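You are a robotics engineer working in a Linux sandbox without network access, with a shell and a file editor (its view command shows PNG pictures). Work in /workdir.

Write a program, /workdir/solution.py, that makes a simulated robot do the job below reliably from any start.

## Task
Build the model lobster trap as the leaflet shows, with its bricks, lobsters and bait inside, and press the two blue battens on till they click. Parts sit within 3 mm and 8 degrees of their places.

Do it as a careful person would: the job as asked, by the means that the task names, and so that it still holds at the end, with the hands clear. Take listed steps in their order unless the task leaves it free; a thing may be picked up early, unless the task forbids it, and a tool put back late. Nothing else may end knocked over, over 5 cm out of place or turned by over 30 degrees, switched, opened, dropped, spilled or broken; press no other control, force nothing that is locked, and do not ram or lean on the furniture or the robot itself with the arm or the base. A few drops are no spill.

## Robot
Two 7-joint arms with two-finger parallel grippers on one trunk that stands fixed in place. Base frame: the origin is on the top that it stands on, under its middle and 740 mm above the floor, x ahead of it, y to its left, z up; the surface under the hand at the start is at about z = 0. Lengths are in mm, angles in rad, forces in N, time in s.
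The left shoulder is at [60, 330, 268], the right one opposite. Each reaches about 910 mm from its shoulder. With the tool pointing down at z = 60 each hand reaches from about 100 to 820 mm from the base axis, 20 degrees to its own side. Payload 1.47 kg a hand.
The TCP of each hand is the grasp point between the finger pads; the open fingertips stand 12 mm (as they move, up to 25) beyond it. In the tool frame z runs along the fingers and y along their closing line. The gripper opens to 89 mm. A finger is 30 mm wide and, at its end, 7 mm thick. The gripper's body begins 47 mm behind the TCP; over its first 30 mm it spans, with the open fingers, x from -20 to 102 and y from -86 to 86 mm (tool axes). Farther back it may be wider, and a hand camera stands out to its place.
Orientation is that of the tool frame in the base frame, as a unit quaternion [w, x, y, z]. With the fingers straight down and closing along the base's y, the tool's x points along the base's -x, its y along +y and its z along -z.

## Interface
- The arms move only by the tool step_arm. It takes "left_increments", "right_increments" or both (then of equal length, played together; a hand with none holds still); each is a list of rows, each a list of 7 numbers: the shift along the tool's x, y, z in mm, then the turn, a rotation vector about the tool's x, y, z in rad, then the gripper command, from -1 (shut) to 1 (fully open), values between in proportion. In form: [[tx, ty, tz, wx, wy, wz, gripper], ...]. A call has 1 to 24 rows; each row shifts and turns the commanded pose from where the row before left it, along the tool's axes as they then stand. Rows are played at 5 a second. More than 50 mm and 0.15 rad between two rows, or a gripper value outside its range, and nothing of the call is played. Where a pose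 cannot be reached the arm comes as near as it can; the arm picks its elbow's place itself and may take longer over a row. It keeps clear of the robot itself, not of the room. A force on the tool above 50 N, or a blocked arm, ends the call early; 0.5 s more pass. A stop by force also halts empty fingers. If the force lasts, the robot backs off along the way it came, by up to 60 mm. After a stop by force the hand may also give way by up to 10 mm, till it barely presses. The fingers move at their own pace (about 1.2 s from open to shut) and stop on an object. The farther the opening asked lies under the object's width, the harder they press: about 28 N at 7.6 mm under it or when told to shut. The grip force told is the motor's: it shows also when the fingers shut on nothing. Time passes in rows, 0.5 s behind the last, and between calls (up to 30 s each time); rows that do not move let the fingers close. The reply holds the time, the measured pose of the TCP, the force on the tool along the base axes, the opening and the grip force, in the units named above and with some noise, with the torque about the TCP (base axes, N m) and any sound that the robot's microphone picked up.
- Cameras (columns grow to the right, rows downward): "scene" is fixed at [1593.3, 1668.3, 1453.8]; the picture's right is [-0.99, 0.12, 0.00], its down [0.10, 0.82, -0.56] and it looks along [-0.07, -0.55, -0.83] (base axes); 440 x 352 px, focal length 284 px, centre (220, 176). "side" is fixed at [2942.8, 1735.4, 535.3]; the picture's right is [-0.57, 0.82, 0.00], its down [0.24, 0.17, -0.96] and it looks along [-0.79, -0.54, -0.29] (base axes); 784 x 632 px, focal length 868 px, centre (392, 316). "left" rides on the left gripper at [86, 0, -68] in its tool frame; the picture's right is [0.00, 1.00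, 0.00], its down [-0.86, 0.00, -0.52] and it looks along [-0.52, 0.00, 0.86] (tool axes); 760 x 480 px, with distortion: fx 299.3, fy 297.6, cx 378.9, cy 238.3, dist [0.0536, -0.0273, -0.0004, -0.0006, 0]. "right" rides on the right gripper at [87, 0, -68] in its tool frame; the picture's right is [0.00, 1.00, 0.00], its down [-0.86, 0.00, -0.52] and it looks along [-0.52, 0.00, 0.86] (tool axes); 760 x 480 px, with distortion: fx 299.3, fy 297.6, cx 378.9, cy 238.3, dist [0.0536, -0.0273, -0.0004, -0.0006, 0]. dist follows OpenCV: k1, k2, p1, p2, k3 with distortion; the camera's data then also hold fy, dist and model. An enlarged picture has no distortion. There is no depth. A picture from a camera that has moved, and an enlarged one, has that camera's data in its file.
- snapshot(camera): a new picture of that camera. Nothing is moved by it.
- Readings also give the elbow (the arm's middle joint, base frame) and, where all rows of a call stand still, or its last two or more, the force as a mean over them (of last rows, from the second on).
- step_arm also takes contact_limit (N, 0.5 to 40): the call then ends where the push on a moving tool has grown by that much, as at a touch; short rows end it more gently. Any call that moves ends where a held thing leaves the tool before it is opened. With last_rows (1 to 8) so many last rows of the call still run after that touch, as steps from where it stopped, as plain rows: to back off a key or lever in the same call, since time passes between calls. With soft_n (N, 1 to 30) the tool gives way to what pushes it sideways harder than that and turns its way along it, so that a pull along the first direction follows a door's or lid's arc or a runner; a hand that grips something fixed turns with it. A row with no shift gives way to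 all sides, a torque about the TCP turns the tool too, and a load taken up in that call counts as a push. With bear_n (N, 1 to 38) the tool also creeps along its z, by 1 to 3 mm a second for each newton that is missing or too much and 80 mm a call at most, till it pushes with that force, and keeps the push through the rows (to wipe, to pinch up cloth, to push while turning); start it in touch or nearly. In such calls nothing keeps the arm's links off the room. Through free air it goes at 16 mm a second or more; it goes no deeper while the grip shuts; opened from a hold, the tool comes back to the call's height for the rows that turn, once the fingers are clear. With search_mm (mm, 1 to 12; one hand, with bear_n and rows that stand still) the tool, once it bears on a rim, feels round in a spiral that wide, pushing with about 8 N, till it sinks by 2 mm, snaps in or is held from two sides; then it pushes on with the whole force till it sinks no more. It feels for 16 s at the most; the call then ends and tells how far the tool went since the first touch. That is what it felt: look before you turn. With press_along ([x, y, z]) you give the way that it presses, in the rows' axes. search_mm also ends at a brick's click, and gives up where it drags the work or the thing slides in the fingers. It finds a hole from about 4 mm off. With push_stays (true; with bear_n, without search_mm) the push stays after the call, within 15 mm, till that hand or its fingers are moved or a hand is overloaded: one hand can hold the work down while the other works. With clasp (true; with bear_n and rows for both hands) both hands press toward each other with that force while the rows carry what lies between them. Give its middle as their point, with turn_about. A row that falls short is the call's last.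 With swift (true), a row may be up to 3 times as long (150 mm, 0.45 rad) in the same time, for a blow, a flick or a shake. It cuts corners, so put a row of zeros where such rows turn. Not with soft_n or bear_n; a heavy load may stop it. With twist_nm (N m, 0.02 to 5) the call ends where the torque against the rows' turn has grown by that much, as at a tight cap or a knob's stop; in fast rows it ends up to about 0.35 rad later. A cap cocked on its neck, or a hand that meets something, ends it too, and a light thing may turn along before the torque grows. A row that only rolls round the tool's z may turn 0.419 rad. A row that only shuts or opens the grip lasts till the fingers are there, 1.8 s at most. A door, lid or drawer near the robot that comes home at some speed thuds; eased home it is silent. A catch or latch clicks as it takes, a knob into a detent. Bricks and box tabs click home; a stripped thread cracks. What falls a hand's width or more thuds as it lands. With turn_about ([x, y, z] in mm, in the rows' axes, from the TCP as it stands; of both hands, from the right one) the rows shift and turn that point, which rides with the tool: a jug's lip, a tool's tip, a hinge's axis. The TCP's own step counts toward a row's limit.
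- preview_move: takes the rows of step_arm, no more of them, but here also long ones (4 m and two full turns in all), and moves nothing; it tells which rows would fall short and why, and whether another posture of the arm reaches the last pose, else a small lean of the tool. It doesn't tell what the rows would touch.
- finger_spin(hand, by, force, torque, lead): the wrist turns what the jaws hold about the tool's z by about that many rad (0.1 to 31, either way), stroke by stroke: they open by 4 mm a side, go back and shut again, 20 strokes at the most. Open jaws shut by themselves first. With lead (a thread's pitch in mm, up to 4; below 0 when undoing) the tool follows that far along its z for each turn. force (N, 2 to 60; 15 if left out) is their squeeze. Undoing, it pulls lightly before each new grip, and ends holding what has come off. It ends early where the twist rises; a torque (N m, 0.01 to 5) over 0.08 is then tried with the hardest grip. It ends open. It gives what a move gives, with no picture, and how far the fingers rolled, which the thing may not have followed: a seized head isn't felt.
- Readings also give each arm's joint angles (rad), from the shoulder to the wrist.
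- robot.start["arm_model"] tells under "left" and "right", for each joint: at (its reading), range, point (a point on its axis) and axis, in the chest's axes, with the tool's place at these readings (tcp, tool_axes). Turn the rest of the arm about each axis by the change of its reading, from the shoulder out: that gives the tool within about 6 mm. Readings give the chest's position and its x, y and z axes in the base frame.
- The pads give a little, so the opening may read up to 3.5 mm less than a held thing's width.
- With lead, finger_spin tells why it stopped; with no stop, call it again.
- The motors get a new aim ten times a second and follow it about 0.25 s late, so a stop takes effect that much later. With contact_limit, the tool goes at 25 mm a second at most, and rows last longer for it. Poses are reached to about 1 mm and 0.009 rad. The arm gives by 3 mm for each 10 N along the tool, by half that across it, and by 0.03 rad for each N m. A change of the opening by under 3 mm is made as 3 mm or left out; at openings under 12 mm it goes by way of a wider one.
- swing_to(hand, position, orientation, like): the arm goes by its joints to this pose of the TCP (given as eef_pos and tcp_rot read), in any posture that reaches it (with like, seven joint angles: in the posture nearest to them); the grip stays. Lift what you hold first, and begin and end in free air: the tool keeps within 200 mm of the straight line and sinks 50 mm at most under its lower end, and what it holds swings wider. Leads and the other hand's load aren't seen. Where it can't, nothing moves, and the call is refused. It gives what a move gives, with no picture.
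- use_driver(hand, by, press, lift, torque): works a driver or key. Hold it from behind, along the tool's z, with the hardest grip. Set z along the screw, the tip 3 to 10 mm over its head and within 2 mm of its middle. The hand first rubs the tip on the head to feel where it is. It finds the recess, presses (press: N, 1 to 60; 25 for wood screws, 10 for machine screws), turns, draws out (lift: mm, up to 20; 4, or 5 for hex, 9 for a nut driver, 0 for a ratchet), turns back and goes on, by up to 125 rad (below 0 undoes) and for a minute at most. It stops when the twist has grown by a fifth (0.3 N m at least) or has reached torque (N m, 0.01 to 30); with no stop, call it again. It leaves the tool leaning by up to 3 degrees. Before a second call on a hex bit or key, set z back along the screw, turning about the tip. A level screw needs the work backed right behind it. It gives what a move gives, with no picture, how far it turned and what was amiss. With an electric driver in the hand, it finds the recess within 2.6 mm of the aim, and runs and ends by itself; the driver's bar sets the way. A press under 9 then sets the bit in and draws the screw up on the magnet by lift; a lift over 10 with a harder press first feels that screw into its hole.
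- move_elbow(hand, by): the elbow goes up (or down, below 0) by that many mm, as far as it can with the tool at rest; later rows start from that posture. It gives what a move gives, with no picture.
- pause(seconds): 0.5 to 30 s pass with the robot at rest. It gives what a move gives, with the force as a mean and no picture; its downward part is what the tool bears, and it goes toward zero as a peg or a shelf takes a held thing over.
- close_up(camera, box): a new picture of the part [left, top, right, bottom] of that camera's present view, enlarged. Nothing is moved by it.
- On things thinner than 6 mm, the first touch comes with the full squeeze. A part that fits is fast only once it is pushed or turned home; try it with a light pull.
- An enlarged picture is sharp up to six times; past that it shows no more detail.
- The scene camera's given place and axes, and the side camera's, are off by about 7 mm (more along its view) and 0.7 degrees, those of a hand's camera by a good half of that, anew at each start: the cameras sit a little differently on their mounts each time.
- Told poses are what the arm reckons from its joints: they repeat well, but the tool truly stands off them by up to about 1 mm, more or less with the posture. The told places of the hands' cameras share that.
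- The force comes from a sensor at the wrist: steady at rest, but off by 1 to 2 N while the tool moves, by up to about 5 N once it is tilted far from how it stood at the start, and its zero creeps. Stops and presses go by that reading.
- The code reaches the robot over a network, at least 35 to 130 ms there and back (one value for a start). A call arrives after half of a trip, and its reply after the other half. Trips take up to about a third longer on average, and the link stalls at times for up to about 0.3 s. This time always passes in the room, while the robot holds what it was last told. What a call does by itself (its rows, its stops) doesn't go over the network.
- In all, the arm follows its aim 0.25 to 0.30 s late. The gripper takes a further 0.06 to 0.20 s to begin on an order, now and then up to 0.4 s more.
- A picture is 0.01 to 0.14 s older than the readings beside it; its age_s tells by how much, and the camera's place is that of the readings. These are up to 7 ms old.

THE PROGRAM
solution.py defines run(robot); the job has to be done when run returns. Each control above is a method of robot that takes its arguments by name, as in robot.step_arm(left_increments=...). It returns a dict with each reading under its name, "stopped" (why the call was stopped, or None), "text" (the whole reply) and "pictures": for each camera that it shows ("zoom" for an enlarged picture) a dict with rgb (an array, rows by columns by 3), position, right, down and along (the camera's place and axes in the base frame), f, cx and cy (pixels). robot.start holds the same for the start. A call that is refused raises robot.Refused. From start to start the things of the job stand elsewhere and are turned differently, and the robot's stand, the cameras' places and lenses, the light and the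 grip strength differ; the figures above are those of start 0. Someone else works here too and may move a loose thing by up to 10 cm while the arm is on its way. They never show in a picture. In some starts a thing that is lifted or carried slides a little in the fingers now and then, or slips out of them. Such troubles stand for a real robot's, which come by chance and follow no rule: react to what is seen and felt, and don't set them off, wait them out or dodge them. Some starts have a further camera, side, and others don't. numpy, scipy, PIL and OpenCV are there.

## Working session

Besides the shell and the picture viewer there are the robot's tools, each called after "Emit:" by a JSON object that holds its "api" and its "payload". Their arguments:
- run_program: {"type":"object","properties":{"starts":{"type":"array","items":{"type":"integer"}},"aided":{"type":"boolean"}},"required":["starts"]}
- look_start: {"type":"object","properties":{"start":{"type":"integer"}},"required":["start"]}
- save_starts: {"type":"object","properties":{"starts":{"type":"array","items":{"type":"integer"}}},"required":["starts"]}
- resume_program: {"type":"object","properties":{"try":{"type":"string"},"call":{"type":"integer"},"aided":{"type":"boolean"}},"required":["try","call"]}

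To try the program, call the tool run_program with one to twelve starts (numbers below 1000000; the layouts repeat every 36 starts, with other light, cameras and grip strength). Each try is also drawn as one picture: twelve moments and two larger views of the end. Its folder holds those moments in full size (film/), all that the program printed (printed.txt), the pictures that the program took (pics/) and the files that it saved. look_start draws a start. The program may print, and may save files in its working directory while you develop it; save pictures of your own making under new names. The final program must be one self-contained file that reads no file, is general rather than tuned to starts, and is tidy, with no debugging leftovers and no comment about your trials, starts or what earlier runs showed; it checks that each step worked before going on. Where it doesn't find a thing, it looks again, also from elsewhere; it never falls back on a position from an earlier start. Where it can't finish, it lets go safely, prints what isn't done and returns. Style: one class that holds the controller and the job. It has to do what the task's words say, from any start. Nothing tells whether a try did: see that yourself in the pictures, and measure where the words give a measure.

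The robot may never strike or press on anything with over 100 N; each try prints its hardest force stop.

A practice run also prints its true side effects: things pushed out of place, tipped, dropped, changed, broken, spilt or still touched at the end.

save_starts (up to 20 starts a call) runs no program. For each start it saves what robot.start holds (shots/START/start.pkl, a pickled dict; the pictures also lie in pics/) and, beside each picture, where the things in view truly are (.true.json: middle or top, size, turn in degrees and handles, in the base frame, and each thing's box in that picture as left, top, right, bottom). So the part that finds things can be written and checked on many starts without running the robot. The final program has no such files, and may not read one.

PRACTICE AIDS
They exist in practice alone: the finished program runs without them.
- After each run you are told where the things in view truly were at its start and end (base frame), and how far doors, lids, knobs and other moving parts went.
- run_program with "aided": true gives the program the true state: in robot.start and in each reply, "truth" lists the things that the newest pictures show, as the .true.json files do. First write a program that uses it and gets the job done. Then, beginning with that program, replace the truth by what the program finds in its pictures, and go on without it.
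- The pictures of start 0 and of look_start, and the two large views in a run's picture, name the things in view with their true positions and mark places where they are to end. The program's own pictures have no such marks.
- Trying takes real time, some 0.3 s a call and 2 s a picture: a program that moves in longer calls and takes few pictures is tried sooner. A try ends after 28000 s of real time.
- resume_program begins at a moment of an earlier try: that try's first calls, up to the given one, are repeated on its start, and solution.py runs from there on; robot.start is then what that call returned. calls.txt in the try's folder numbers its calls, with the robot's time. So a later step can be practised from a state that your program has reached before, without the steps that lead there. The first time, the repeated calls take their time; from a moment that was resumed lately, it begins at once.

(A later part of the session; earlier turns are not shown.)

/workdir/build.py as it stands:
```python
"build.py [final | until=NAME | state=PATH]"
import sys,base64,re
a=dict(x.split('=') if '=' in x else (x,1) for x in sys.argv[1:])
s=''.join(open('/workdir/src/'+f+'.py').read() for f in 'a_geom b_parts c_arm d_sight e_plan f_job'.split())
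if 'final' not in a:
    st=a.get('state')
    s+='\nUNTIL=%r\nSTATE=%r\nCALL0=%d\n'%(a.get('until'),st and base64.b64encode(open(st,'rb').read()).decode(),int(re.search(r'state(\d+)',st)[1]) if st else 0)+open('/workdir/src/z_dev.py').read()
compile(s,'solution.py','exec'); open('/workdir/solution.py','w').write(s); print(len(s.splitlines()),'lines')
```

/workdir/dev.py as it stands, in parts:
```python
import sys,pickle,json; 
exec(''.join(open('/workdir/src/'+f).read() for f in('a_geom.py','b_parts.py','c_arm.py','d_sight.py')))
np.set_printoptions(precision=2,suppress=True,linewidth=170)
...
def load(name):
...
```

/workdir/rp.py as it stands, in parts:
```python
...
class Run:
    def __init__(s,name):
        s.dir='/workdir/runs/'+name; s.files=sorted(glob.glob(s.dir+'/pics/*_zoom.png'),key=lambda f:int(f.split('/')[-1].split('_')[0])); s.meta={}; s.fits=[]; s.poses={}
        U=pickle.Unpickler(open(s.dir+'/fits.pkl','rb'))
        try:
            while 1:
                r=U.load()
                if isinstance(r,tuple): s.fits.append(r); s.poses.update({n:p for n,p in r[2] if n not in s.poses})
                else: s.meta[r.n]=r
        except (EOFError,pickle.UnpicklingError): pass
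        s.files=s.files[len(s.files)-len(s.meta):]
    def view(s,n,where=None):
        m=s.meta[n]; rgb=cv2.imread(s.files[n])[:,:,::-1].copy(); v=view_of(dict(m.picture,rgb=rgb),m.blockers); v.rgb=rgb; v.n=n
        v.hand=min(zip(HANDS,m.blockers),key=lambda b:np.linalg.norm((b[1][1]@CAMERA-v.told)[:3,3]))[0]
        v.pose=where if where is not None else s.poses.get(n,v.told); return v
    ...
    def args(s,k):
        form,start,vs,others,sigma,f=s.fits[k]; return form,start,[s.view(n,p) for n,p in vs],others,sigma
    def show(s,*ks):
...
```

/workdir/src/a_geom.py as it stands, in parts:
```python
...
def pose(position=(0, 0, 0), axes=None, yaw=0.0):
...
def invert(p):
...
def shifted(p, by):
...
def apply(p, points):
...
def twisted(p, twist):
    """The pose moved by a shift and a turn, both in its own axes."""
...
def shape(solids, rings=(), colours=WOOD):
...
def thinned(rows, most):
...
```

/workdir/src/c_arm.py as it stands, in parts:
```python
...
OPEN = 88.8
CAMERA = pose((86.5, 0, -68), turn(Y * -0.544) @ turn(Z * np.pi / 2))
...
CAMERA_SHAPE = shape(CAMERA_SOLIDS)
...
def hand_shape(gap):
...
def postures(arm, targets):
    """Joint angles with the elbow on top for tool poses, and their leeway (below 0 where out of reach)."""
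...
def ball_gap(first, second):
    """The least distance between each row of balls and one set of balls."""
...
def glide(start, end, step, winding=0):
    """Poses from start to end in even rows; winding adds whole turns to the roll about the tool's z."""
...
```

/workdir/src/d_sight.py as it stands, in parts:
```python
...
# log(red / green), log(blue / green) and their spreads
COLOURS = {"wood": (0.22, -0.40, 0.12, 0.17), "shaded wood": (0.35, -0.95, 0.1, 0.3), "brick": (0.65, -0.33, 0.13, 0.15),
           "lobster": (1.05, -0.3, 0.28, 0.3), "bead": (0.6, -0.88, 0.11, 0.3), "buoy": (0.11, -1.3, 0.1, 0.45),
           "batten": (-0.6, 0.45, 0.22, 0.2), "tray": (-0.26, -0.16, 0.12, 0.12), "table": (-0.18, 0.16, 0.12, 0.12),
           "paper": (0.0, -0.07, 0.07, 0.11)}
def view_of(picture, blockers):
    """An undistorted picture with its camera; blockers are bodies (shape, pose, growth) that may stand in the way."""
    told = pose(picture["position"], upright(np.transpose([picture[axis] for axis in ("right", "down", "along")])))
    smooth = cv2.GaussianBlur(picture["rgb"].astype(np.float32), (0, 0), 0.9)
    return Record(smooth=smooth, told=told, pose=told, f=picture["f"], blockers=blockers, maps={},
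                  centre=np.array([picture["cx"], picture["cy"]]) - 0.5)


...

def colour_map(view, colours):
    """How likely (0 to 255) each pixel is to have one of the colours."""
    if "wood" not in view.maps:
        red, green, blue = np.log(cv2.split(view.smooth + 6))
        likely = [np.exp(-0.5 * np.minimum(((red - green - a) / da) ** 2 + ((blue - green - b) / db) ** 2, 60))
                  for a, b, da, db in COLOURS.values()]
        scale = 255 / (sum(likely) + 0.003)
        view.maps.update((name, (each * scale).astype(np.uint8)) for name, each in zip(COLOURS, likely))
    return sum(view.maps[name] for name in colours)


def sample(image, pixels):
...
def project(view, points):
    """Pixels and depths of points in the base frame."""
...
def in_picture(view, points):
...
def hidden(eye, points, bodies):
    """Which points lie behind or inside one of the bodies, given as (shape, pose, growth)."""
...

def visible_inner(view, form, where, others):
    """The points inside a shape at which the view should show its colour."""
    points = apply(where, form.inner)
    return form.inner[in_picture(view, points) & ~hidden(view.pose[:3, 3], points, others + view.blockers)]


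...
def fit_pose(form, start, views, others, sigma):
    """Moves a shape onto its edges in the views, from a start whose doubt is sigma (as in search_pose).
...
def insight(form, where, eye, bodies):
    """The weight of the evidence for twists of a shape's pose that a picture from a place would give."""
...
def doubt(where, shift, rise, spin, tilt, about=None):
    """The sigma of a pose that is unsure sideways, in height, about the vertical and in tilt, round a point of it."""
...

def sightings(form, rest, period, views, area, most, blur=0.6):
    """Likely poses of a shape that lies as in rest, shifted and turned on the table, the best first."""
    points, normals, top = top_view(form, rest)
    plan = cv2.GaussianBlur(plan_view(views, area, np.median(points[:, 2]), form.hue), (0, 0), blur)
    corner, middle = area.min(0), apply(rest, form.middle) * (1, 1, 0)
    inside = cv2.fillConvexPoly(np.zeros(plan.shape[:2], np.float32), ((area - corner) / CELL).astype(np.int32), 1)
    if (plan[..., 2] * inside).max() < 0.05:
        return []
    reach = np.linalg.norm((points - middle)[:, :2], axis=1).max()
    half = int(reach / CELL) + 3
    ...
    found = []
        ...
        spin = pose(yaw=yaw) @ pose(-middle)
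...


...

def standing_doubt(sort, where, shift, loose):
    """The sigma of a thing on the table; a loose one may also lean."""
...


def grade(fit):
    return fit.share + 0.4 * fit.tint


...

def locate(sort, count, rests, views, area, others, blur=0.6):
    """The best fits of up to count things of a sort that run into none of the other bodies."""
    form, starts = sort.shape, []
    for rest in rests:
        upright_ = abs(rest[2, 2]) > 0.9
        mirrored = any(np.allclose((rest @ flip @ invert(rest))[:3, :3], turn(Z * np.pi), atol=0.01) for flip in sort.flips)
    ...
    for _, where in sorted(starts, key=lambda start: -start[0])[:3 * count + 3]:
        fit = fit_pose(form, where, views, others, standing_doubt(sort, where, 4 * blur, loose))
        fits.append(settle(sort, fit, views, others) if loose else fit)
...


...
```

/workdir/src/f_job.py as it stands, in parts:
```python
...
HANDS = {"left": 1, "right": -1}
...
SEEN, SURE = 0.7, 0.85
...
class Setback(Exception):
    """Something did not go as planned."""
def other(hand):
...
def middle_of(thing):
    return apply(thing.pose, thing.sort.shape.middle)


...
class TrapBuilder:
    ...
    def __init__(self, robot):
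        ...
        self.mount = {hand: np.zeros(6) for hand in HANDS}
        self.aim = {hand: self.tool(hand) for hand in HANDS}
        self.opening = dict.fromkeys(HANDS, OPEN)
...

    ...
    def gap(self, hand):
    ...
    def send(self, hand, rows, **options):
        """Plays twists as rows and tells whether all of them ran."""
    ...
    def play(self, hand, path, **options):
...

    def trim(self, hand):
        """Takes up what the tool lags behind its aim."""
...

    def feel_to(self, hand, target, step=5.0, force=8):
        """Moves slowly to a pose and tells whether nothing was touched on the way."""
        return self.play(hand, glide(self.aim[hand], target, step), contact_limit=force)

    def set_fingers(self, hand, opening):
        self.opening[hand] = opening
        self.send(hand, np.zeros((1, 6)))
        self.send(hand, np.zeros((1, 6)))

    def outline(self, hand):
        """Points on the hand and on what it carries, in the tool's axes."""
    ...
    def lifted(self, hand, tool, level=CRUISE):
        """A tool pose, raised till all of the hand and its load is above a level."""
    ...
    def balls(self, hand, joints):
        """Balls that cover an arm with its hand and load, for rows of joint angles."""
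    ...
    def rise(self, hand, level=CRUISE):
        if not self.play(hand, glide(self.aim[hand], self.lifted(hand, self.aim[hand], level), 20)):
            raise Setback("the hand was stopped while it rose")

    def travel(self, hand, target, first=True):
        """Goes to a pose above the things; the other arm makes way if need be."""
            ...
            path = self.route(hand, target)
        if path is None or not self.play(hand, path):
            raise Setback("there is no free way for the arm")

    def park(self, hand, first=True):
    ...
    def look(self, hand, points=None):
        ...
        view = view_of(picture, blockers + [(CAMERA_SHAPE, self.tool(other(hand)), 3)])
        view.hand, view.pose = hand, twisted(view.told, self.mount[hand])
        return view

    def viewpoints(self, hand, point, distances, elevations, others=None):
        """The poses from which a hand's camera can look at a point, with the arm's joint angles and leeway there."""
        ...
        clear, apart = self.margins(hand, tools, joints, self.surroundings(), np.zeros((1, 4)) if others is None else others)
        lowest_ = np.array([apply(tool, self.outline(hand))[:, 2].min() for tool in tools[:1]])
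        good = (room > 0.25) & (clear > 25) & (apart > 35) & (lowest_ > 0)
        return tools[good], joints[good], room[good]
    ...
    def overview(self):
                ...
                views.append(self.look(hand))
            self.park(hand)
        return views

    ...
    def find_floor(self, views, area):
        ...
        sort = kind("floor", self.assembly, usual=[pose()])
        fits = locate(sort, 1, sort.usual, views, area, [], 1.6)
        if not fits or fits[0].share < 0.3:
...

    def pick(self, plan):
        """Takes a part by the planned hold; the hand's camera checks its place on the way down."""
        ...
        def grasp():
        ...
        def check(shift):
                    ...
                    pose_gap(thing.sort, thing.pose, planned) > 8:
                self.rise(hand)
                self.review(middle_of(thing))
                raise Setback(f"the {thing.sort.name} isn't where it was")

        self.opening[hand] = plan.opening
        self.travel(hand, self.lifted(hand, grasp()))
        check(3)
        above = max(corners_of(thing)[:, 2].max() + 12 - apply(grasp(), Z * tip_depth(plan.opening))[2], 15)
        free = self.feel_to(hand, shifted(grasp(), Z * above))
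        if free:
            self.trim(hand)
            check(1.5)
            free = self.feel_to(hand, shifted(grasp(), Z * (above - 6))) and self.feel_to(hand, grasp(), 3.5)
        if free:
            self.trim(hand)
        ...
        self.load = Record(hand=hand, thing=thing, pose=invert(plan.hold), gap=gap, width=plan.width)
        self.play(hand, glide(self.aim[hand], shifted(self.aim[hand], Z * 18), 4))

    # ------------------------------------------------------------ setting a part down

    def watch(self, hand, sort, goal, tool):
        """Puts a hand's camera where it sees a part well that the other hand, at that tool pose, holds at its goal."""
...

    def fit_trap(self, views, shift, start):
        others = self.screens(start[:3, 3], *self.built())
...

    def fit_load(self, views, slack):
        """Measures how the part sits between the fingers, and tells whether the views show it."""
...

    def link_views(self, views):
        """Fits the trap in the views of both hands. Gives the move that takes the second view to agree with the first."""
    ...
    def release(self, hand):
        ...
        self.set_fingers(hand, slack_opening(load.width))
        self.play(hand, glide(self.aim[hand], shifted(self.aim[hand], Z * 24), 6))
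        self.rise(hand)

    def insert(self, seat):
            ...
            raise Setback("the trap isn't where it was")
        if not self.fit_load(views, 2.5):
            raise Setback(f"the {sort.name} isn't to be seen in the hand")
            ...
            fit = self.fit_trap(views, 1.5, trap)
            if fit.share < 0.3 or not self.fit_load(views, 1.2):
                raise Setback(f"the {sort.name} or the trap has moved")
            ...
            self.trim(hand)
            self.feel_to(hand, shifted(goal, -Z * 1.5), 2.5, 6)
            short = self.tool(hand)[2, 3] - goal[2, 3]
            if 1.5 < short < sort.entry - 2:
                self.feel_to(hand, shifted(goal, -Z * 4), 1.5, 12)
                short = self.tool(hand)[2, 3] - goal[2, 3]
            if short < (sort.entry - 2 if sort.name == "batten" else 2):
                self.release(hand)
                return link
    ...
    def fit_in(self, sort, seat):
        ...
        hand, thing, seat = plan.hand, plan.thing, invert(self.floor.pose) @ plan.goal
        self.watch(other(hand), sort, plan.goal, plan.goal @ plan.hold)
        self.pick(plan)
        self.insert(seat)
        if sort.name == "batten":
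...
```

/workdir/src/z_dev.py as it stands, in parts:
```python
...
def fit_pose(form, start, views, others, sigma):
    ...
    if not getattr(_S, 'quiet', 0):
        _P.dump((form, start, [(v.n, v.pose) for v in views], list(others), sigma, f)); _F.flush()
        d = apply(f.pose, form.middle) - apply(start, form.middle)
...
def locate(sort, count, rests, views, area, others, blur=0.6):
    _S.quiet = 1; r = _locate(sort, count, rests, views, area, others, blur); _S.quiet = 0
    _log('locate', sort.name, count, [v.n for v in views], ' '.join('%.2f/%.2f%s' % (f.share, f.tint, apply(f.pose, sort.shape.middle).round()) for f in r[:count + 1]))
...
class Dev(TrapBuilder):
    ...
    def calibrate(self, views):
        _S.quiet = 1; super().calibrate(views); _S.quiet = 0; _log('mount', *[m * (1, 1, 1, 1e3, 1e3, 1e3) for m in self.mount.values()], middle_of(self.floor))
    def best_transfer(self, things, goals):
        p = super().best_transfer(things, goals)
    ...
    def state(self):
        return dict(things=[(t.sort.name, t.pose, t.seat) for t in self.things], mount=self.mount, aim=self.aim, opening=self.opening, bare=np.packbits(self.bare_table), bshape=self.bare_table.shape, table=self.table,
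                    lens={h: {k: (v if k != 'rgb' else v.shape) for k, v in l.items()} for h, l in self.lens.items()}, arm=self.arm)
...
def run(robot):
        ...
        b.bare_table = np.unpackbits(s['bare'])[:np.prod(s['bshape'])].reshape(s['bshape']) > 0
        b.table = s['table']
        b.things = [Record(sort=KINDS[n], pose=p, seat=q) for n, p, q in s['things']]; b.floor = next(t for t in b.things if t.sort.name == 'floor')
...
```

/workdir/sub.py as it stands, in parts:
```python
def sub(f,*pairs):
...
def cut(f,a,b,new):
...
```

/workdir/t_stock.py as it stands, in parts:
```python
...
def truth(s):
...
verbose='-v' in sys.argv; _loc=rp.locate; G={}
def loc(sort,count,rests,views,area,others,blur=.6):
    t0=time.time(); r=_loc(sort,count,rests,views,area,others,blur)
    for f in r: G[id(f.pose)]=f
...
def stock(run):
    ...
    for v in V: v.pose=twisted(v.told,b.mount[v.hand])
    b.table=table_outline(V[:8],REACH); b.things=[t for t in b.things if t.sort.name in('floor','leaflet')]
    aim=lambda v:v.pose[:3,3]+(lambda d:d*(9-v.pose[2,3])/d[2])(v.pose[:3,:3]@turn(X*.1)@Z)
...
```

View /workdir/v/b.png

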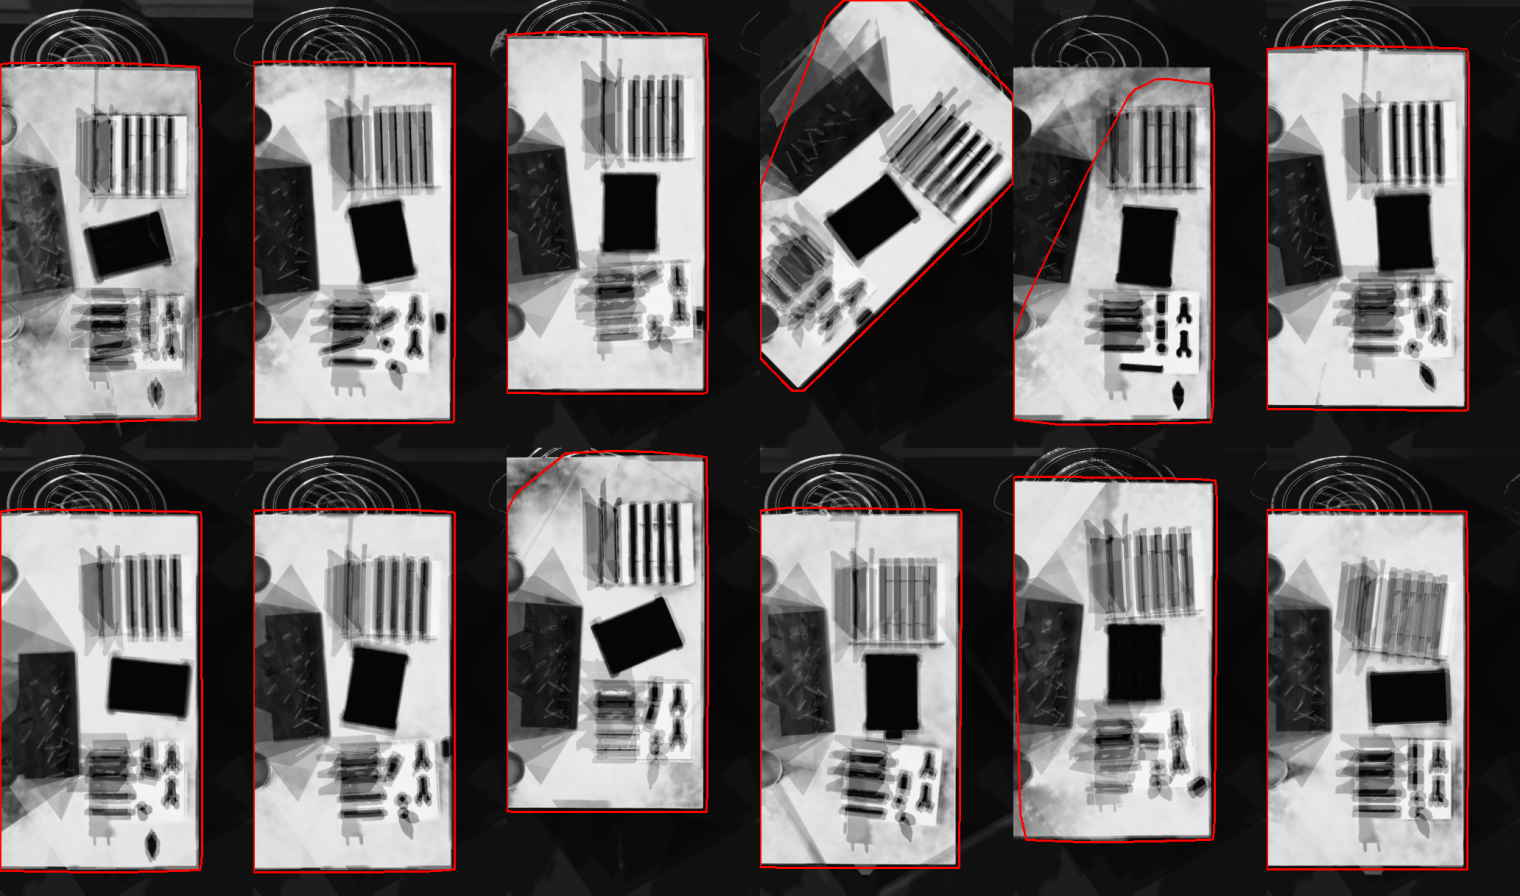

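```bash
cd /workdir; cat > t11.py <<'E'
from t_stock import *
import dev
def ab(v,pts):
    pts=np.array(pts,float); ok=in_picture(v,pts)&~hidden(v.pose[:3,3],pts,v.blockers)
    if not ok.any(): return np.zeros((0,2))
    c=np.log(sample(v.smooth,project(v,pts[ok])[0][None])[0]+6); return np.c_[c[:,0]-c[:,1],c[:,2]-c[:,1]]
for s in range(12):
    V=[dev.load('runs/009_start%d/v%d'%(s,i)) for i in range(8)]; T=truth(s); F=[t for t in T if t['name']=='floor'][0]; F=pose((*F['centre'][:2],0),yaw=np.radians(F['yaw']))
    for h in(0,4):
        vs=V[h:h+4]; m=lambda pts:np.median(np.vstack([ab(v,pts) for v in vs]),0)
        allp=np.vstack([np.log(v.smooth[::8,::8].reshape(-1,3)+6) for v in vs]); p=np.c_[allp[:,0]-allp[:,1],allp[:,2]-allp[:,1]]
        def mode(c,w):
            c=np.array(c)
            for _ in range(25): k=np.exp(-.5*((p-c)**2).sum(1)/w**2); c=k@p/k.sum()
            return c
        print(s,'LR'[h>0],'boards',m(apply(F,[(x,y,5) for x in(-90,-30,30,90) for y in(-10,0,10)])),'brick',m([t['centre'] for t in T if t['name']=='brick']),'lob',m([t['centre'] for t in T if t['name']=='lobster']),'bead',m([t['centre'] for t in T if t['name']=='bead']),'table',mode((-.18,.16),.05),'tray',mode((-.26,-.16),.04),'room',mode((.25,-.3),.05))
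E
python t11.py 2>&1 | grep -v -i warn; python t_stock.py -v 011_start4 | grep -i "bric\|tray"
```

```text
  return _methods._mean(a, axis=axis, dtype=dtype,
  ret = um.true_divide(
0 L boards [ 0.13 -0.28] brick [ 0.62 -0.28] lob [ 0.9  -0.23] bead [ 0.53 -0.82] table [-0.25  0.2 ] tray [-0.35 -0.09] room [ 0.19 -0.23]
0 R boards [ 0.13 -0.27] brick [ 0.58 -0.23] lob [nan nan] bead [nan nan] table [-0.25  0.21] tray [-0.33 -0.08] room [ 0.19 -0.22]
1 L boards [ 0.18 -0.35] brick [ 0.71 -0.45] lob [ 1.01 -0.23] bead [ 0.61 -0.75] table [-0.18  0.16] tray [-0.28 -0.16] room [ 0.24 -0.29]
1 R boards [ 0.21 -0.37] brick [ 0.64 -0.31] lob [ 1.16 -0.37] bead [nan nan] table [-0.14  0.12] tray [-0.24 -0.19] room [ 0.27 -0.34]
2 L boards [ 0.2  -0.38] brick [ 0.64 -0.36] lob [ 1.07 -0.3 ] bead [ 0.61 -0.98] table [-0.18  0.14] tray [-0.26 -0.17] room [ 0.23 -0.3 ]
2 R boards [ 0.19 -0.36] brick [ 0.63 -0.34] lob [ 0.82 -0.15] bead [ 0.53 -0.49] table [-0.19  0.14] tray [-0.26 -0.17] room [ 0.24 -0.31]
3 L boards [ 0.2  -0.33] brick [ 0.65 -0.31] lob [ 0.97 -0.19] bead [ 0.58 -0.67] table [-0.15  0.17] tray [-0.22 -0.13] room [ 0.26 -0.28]
3 R boards [ 0.21 -0.38] brick [ 0.64 -0.33] lob [ 0.73 -0.24] bead [ 0.37 -0.3 ] table [-0.14  0.13] tray [-0.23 -0.18] room [ 0.29 -0.37]
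4 L boards [ 0.2  -0.41] brick [ 0.72 -0.48] lob [ 1.22 -0.49] bead [ 0.62 -0.71] table [-0.17  0.15] tray [-0.28 -0.19] room [ 0.25 -0.31]
4 R boards [ 0.33 -0.44] brick [ 0.81 -0.48] lob [nan nan] bead [nan nan] table [-0.04  0.12] tray [-0.16 -0.23] room [ 0.39 -0.36]
5 L boards [ 0.24 -0.37] brick [ 0.72 -0.35] lob [ 1.17 -0.46] bead [ 0.69 -1.38] table [-0.16  0.18] tray [-0.25 -0.16] room [ 0.27 -0.27]
5 R boards [ 0.19 -0.34] brick [ 0.67 -0.33] lob [ 1.17 -0.36] bead [nan nan] table [-0.2   0.19] tray [-0.29 -0.14] room [ 0.25 -0.29]
6 L boards [ 0.2  -0.35] brick [ 0.67 -0.34] lob [ 1.19 -0.45] bead [ 0.62 -0.89] table [-0.15  0.15] tray [-0.24 -0.15] room [ 0.26 -0.28]
6 R boards [ 0.19 -0.31] brick [ 0.61 -0.25] lob [nan nan] bead [nan nan] table [-0.15  0.19] tray [-0.24 -0.11] room [ 0.25 -0.26]
7 L boards [ 0.17 -0.33] brick [ 0.7  -0.41] lob [ 1.16 -0.43] bead [ 0.58 -0.79] table [-0.19  0.16] tray [-0.28 -0.14] room [ 0.23 -0.27]
7 R boards [ 0.17 -0.32] brick [ 0.61 -0.29] lob [ 1.05 -0.23] bead [nan nan] table [-0.2   0.16] tray [-0.27 -0.14] room [ 0.23 -0.29]
8 L boards [ 0.19 -0.31] brick [ 0.64 -0.26] lob [ 1.2  -0.34] bead [ 0.57 -0.78] table [-0.17  0.19] tray [-0.25 -0.11] room [ 0.25 -0.25]
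8 R boards [ 0.22 -0.31] brick [ 0.65 -0.25] lob [ 0.92 -0.17] bead [ 0.66 -1.02] table [-0.16  0.19] tray [-0.24 -0.11] room [ 0.27 -0.25]
9 L boards [ 0.15 -0.35] brick [ 0.65 -0.34] lob [ 1.12 -0.3 ] bead [ 0.55 -0.68] table [-0.22  0.19] tray [-0.33 -0.13] room [ 0.2  -0.24]
9 R boards [ 0.15 -0.35] brick [ 0.61 -0.33] lob [nan nan] bead [nan nan] table [-0.23  0.18] tray [-0.34 -0.14] room [ 0.2  -0.28]
10 L boards [ 0.2 -0.4] brick [ 0.68 -0.48] lob [ 0.96 -0.26] bead [ 0.55 -0.56] table [-0.15  0.1 ] tray [-0.23 -0.2 ] room [ 0.25 -0.34]
10 R boards [ 0.14 -0.35] brick [ 0.67 -0.59] lob [ 1.   -0.33] bead [ 0.58 -0.84] table [-0.21  0.15] tray [-0.3  -0.16] room [ 0.19 -0.31]
11 L boards [ 0.17 -0.3 ] brick [ 0.67 -0.32] lob [ 1.13 -0.27] bead [ 0.6  -0.85] table [-0.2  0.2] tray [-0.3  -0.11] room [ 0.23 -0.25]
11 R boards [ 0.18 -0.38] brick [ 0.62 -0.31] lob [nan nan] bead [nan nan] table [-0.18  0.14] tray [-0.32 -0.16] room [ 0.27 -0.34]
  tray 2 12 0.79/0.68[519. 365.   9.] 1.6
  tray 2 15 0.40/0.81[ 566. -252.    9.] 1.2
  tray 1 15 0.39/0.81[ 566. -252.    9.] 1.0
start4 |tray 1.06 0.72 |bead 1.17 |lobs 1.21 1.16 |bric MISSING |side 1.01 0.94 |end  1.13 1.06 |net  0.96 |lath 1.29 1.21 1.17 1.11 |buoy 1.24 |batt 1.23 1.18 21s
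```

```bash
cd /workdir; python - <<'E'
from sub import *
sub('d_sight.py',
('"brick": (0.65, -0.33, 0.13, 0.15)','"brick": (0.66, -0.37, 0.13, 0.17)'),('"bead": (0.6, -0.88, 0.11, 0.3)','"bead": (0.6, -0.92, 0.11, 0.27)'),
("blockers=blockers, maps={},","blockers=blockers, maps={}, cast=np.zeros(2),"),
('''def colour_map(view, colours):''','''def chroma(image):
    red, green, blue = np.log(cv2.split(image + 6))
    return red - green, blue - green


def colour_cast(views):
    """By how much a camera shifts the colours, judged from the table's."""
    pixels = np.vstack([np.dstack(chroma(view.smooth[::8, ::8])).reshape(-1, 2) for view in views]) - COLOURS["table"][:2]
    cast = np.zeros(2)
    for _ in range(25):
        weights = np.exp(-0.5 * np.minimum(((pixels - cast) ** 2).sum(1) / 0.06 ** 2, 60))
        cast = weights @ pixels / weights.sum()
    return np.clip(cast, -0.2, 0.2)


def colour_map(view, colours):'''),
('''        red, green, blue = np.log(cv2.split(view.smooth + 6))
        likely = [np.exp(-0.5 * np.minimum(((red - green - a) / da) ** 2 + ((blue - green - b) / db) ** 2, 60))
''','''        red, blue = (plane - float(cast) for plane, cast in zip(chroma(view.smooth), view.cast))
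        likely = [np.exp(-0.5 * np.minimum(((red - a) / da) ** 2 + ((blue - b) / db) ** 2, 60))
'''),
("if (plan[..., 2] * inside).max() < 0.05:","if ((plan[..., 2] + 0.5) * inside).max() < 0.3:"),
("def sightings(form, rest, period, views, area, most, blur=0.6):","def sightings(form, rest, period, views, area, most, blur):"),
("def locate(sort, count, rests, views, area, others, blur=0.6):","def locate(sort, count, rests, views, area, others):"),
("    form, starts = sort.shape, []\n","    form, starts = sort.shape, []\n    blur, shift = (0.6, 2.4) if sort.seats else (1.8, 13)\n"),
("standing_doubt(sort, where, 4 * blur, loose)","standing_doubt(sort, where, shift, loose)"))
sub('z_dev.py',("def locate(sort, count, rests, views, area, others, blur=0.6):","def locate(sort, count, rests, views, area, others):"),("area, others, blur);","area, others);"),
("table=self.table,","table=self.table, cast=self.cast,"),("b.table = s['table']","b.table, b.cast = s['table'], s['cast']"),
("_P.dump((form, start, [(v.n, v.pose) for v in views]","_P.dump((form, start, [(v.n, v.pose, v.cast) for v in views]"),
("middle_of(self.floor))\n","middle_of(self.floor), *self.cast.values())\n"))
sub('/workdir/t_stock.py',("others,blur=.6):","others):"),("others,blur)","others)"),("    b.table=table_outline","    for h in HANDS:\n        c=colour_cast([v for v in V[:8] if v.hand==h])\n        for v in V:\n            if v.hand==h: v.cast=c\n    b.table=table_outline"))
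sub('/workdir/rp.py',("{n:p for n,p in r[2] if n not in s.poses}","{x[0]:x[1] for x in r[2] if x[0] not in s.poses}"),("def view(s,n,where=None):","def view(s,n,where=None,cast=(0,0)):"),("v.rgb=rgb; v.n=n","v.rgb=rgb; v.n=n; v.cast=cast"),("[s.view(n,p) for n,p in vs]","[s.view(*x) for x in vs]"))
sub('f_job.py',
("        self.aim = {hand: self.tool","        self.cast = {hand: np.zeros(2) for hand in HANDS}\n        self.aim = {hand: self.tool"),
("view.hand, view.pose = hand, twisted(view.told, self.mount[hand])","view.hand, view.pose, view.cast = hand, twisted(view.told, self.mount[hand]), self.cast[hand]"),
("            self.park(hand)\n        return views","            self.cast[hand][:] = colour_cast(views[-len(tours[hand]):])\n            self.park(hand)\n        return views"),
("fits = locate(sort, 1, sort.usual, views, area, [], 1.6)","fits = locate(sort, 1, sort.usual, views, area, [])"),
("views, area, others,\n                                       0.6 if sort.seats else 2)]","views, area, others)]"),
("        self.send(hand, np.zeros((1, 6)))\n        self.send(hand, np.zeros((1, 6)))\n","        self.send(hand, np.zeros((1, 6)))\n"),
('''        if path is None or not self.play(hand, path):
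            raise Setback("there is no free way for the arm")
''','''        if path is None or not self.play(hand, path) or np.linalg.norm((self.tool(hand) - target)[:3, 3]) > 15:
            self.aim[hand] = self.tool(hand)
            raise Setback("there is no free way for the arm")
'''),
("        lowest_ = np.array([apply(tool, self.outline(hand))[:, 2].min() for tool in tools[:1]])\n",""),(" & (lowest_ > 0)",""),
('''        self.opening[hand] = plan.opening
        self.travel(hand, self.lifted(hand, grasp()))
''','''        self.opening[hand] = plan.opening
        self.travel(hand, self.lifted(hand, grasp()))
        if seat is not None:
            self.watch(other(hand), thing.sort, self.floor.pose @ seat, plan.hold)
'''),("def pick(self, plan):","def pick(self, plan, seat=None):"),
("        if free:\n            self.trim(hand)\n            check(1.5)","        if free:\n            check(1.5)"),
("        if free:\n            self.trim(hand)\n            self.set_fingers","        if free:\n            self.set_fingers"),
("        self.watch(other(hand), sort, plan.goal, plan.goal @ plan.hold)\n        self.pick(plan)\n","        self.pick(plan, seat)\n"),
("            self.trim(hand)\n            thing.pose","            thing.pose"),
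("""            self.trim(hand)
            self.feel_to(hand, shifted(goal, -Z * 1.5), 2.5, 6)
            short = self.tool(hand)[2, 3] - goal[2, 3]
""","""            self.feel_to(hand, shifted(goal, -Z * 1.5), 2.5, 6)
            short = self.tool(hand)[2, 3] - goal[2, 3]
            if attempt and short > sort.entry - 2:
                self.send(hand, np.zeros((4, 6)), bear_n=8, search_mm=3, press_along=(-goal[2, :3]).tolist())
                self.aim[hand] = self.tool(hand)
                short = self.tool(hand)[2, 3] - goal[2, 3]
"""),
("""        self.play(hand, glide(self.aim[hand], shifted(self.aim[hand], Z * 24), 6))
        self.rise(hand)
""","""        self.rise(hand)
"""),
("""        if not self.play(hand, glide(self.aim[hand], self.lifted(hand, self.aim[hand], level), 20)):
""","""        \"\"\"Lifts the hand straight up, slowly at first.\"\"\"
        top = self.lifted(hand, self.aim[hand], level)
        heights = np.cumsum(np.minimum(3 * 1.3 ** np.arange(30), 25))
        path = [shifted(self.aim[hand], Z * z) for z in heights[heights < top[2, 3] - self.aim[hand][2, 3]]]
        if not self.play(hand, path + [top, top]):
"""),
("        self.play(hand, glide(self.aim[hand], shifted(self.aim[hand], Z * 18), 4))\n","        self.rise(hand)\n"))
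cut('f_job.py',"    def trim(","    def set_fingers",'''    def feel_to(self, hand, target, step=5.0, force=8):
        """Moves slowly from where the tool truly is to a pose, and tells whether nothing was touched on the way."""
        self.aim[hand] = self.tool(hand)
        return self.play(hand, glide(self.aim[hand], target, step), contact_limit=force)

''')
cut('f_job.py',"    def watch(","    def fit_trap",'''    def watch(self, hand, sort, goal, hold):
        """Puts a hand's camera where it tells most about a part that the other hand holds over its goal."""
        worker, point, tool = other(hand), apply(goal, sort.shape.middle), goal @ hold
        stack = np.array([shifted(tool, Z * z) for z in (0, 60, 130)])
        joints = np.vstack([postures(self.arm[worker], stack)[0], self.joints(worker)])
        others = self.balls(worker, joints).reshape(-1, 4)
        tools, joints, room = self.viewpoints(hand, point, (330, 390, 470), (35, 50), others)
        efforts = np.abs(joints - self.joints(hand)).max(1) / 25 + np.maximum(0, 0.5 - room)
        local = apply(invert(self.aim[hand] @ CAMERA), point)
        if abs(local[0]) < 0.4 * local[2] and -0.45 * local[2] < local[1] < 0 and \\
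                ball_gap(self.balls(hand, self.joints(hand)[None]), others)[0] > 30:
            tools, efforts = np.concatenate([tools, self.aim[hand][None]]), np.r_[efforts, -0.15]
        if not len(tools):
            raise Setback("there is no place to watch from")
        part, tool = (shifted(each, Z * (sort.entry + 8)) for each in (goal, tool))
        screens = [(hand_shape(self.gap(worker)), tool, 0), (CAMERA_SHAPE, tool, 0)] + self.screens(point)
        known = np.linalg.inv(np.linalg.matrix_power(self.slack(sort, invert(hold), 3), 1))
        known = known.T @ known + insight(sort.shape, part, (tool @ CAMERA)[:3, 3], screens)
        levers = np.array([np.c_[np.eye(3), np.cross(np.eye(3), corner).T][:2] for corner in thinned(sort.shape.corners, 12)])
        doubts = [np.trace(levers @ np.linalg.inv(known + insight(sort.shape, part, eye, screens)) @ levers.transpose(0, 2, 1),
                           axis1=1, axis2=2).mean() for eye in (tools @ CAMERA)[:, :3, 3]]
        best = np.argmin(0.5 * np.log(doubts) + efforts)
        if best < len(joints):
            self.opening[hand] = OPEN
            self.travel(hand, tools[best])

''')
sub('f_job.py',("np.linalg.inv(np.linalg.matrix_power(self.slack(sort, invert(hold), 3), 1))","np.linalg.inv(held_doubt(sort, invert(hold), 3))"))
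cut('f_job.py',"    def fit_load(","    def link_views",'''    def fit_load(self, views):
        """Measures how the part sits between the fingers, and tells whether the views show it."""
        load, tool = self.load, self.tool(self.load.hand)
        sort, screens, best = load.thing.sort, self.screens(tool[:3, 3]), None
        for slide in (1, 4, 12):
            if best is None or slide < 10 or grade(best) < SURE:
                fit = fit_pose(sort.shape, tool @ load.pose, views, screens, held_doubt(sort, load.pose, slide))
                best = fit if best is None or grade(fit) > grade(best) + 0.04 else best
        if grade(best) > SEEN:
            load.pose = invert(tool) @ best.pose
        return grade(best) > SEEN

''')
sub('f_job.py',("self.fit_load(views, 2.5)","self.fit_load(views)"),("self.fit_load(views, 1.2)","self.fit_load(views)"))
sub('d_sight.py',("def grade(fit):",'''def held_doubt(sort, held, slide):
    """The sigma of a part that may have slid between the pads; held is its pose in the tool's axes."""
    wobble = 0.04 if sort.name == "lobster" else 0.01
    pitch = slide * min(1.5 / sort.shape.radius, 0.025)
    return doubt(held, 1, 1, 1, 1, invert(held)[:3, 3]) * (slide, 0.6, slide, wobble, pitch, wobble)


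def grade(fit):'''))
E
python t_stock.py 011_start4; python build.py
```

```text
start4 |tray 1.08 0.79 |bead 1.17 |lobs 1.21 1.17 |bric 1.15 1.08 |side 1.06 1.06 |end  1.13 1.06 |net  0.97 |lath 1.29 1.19 1.15 1.09 |buoy 1.24 |batt 1.23 1.19 25s
1720 lines
```

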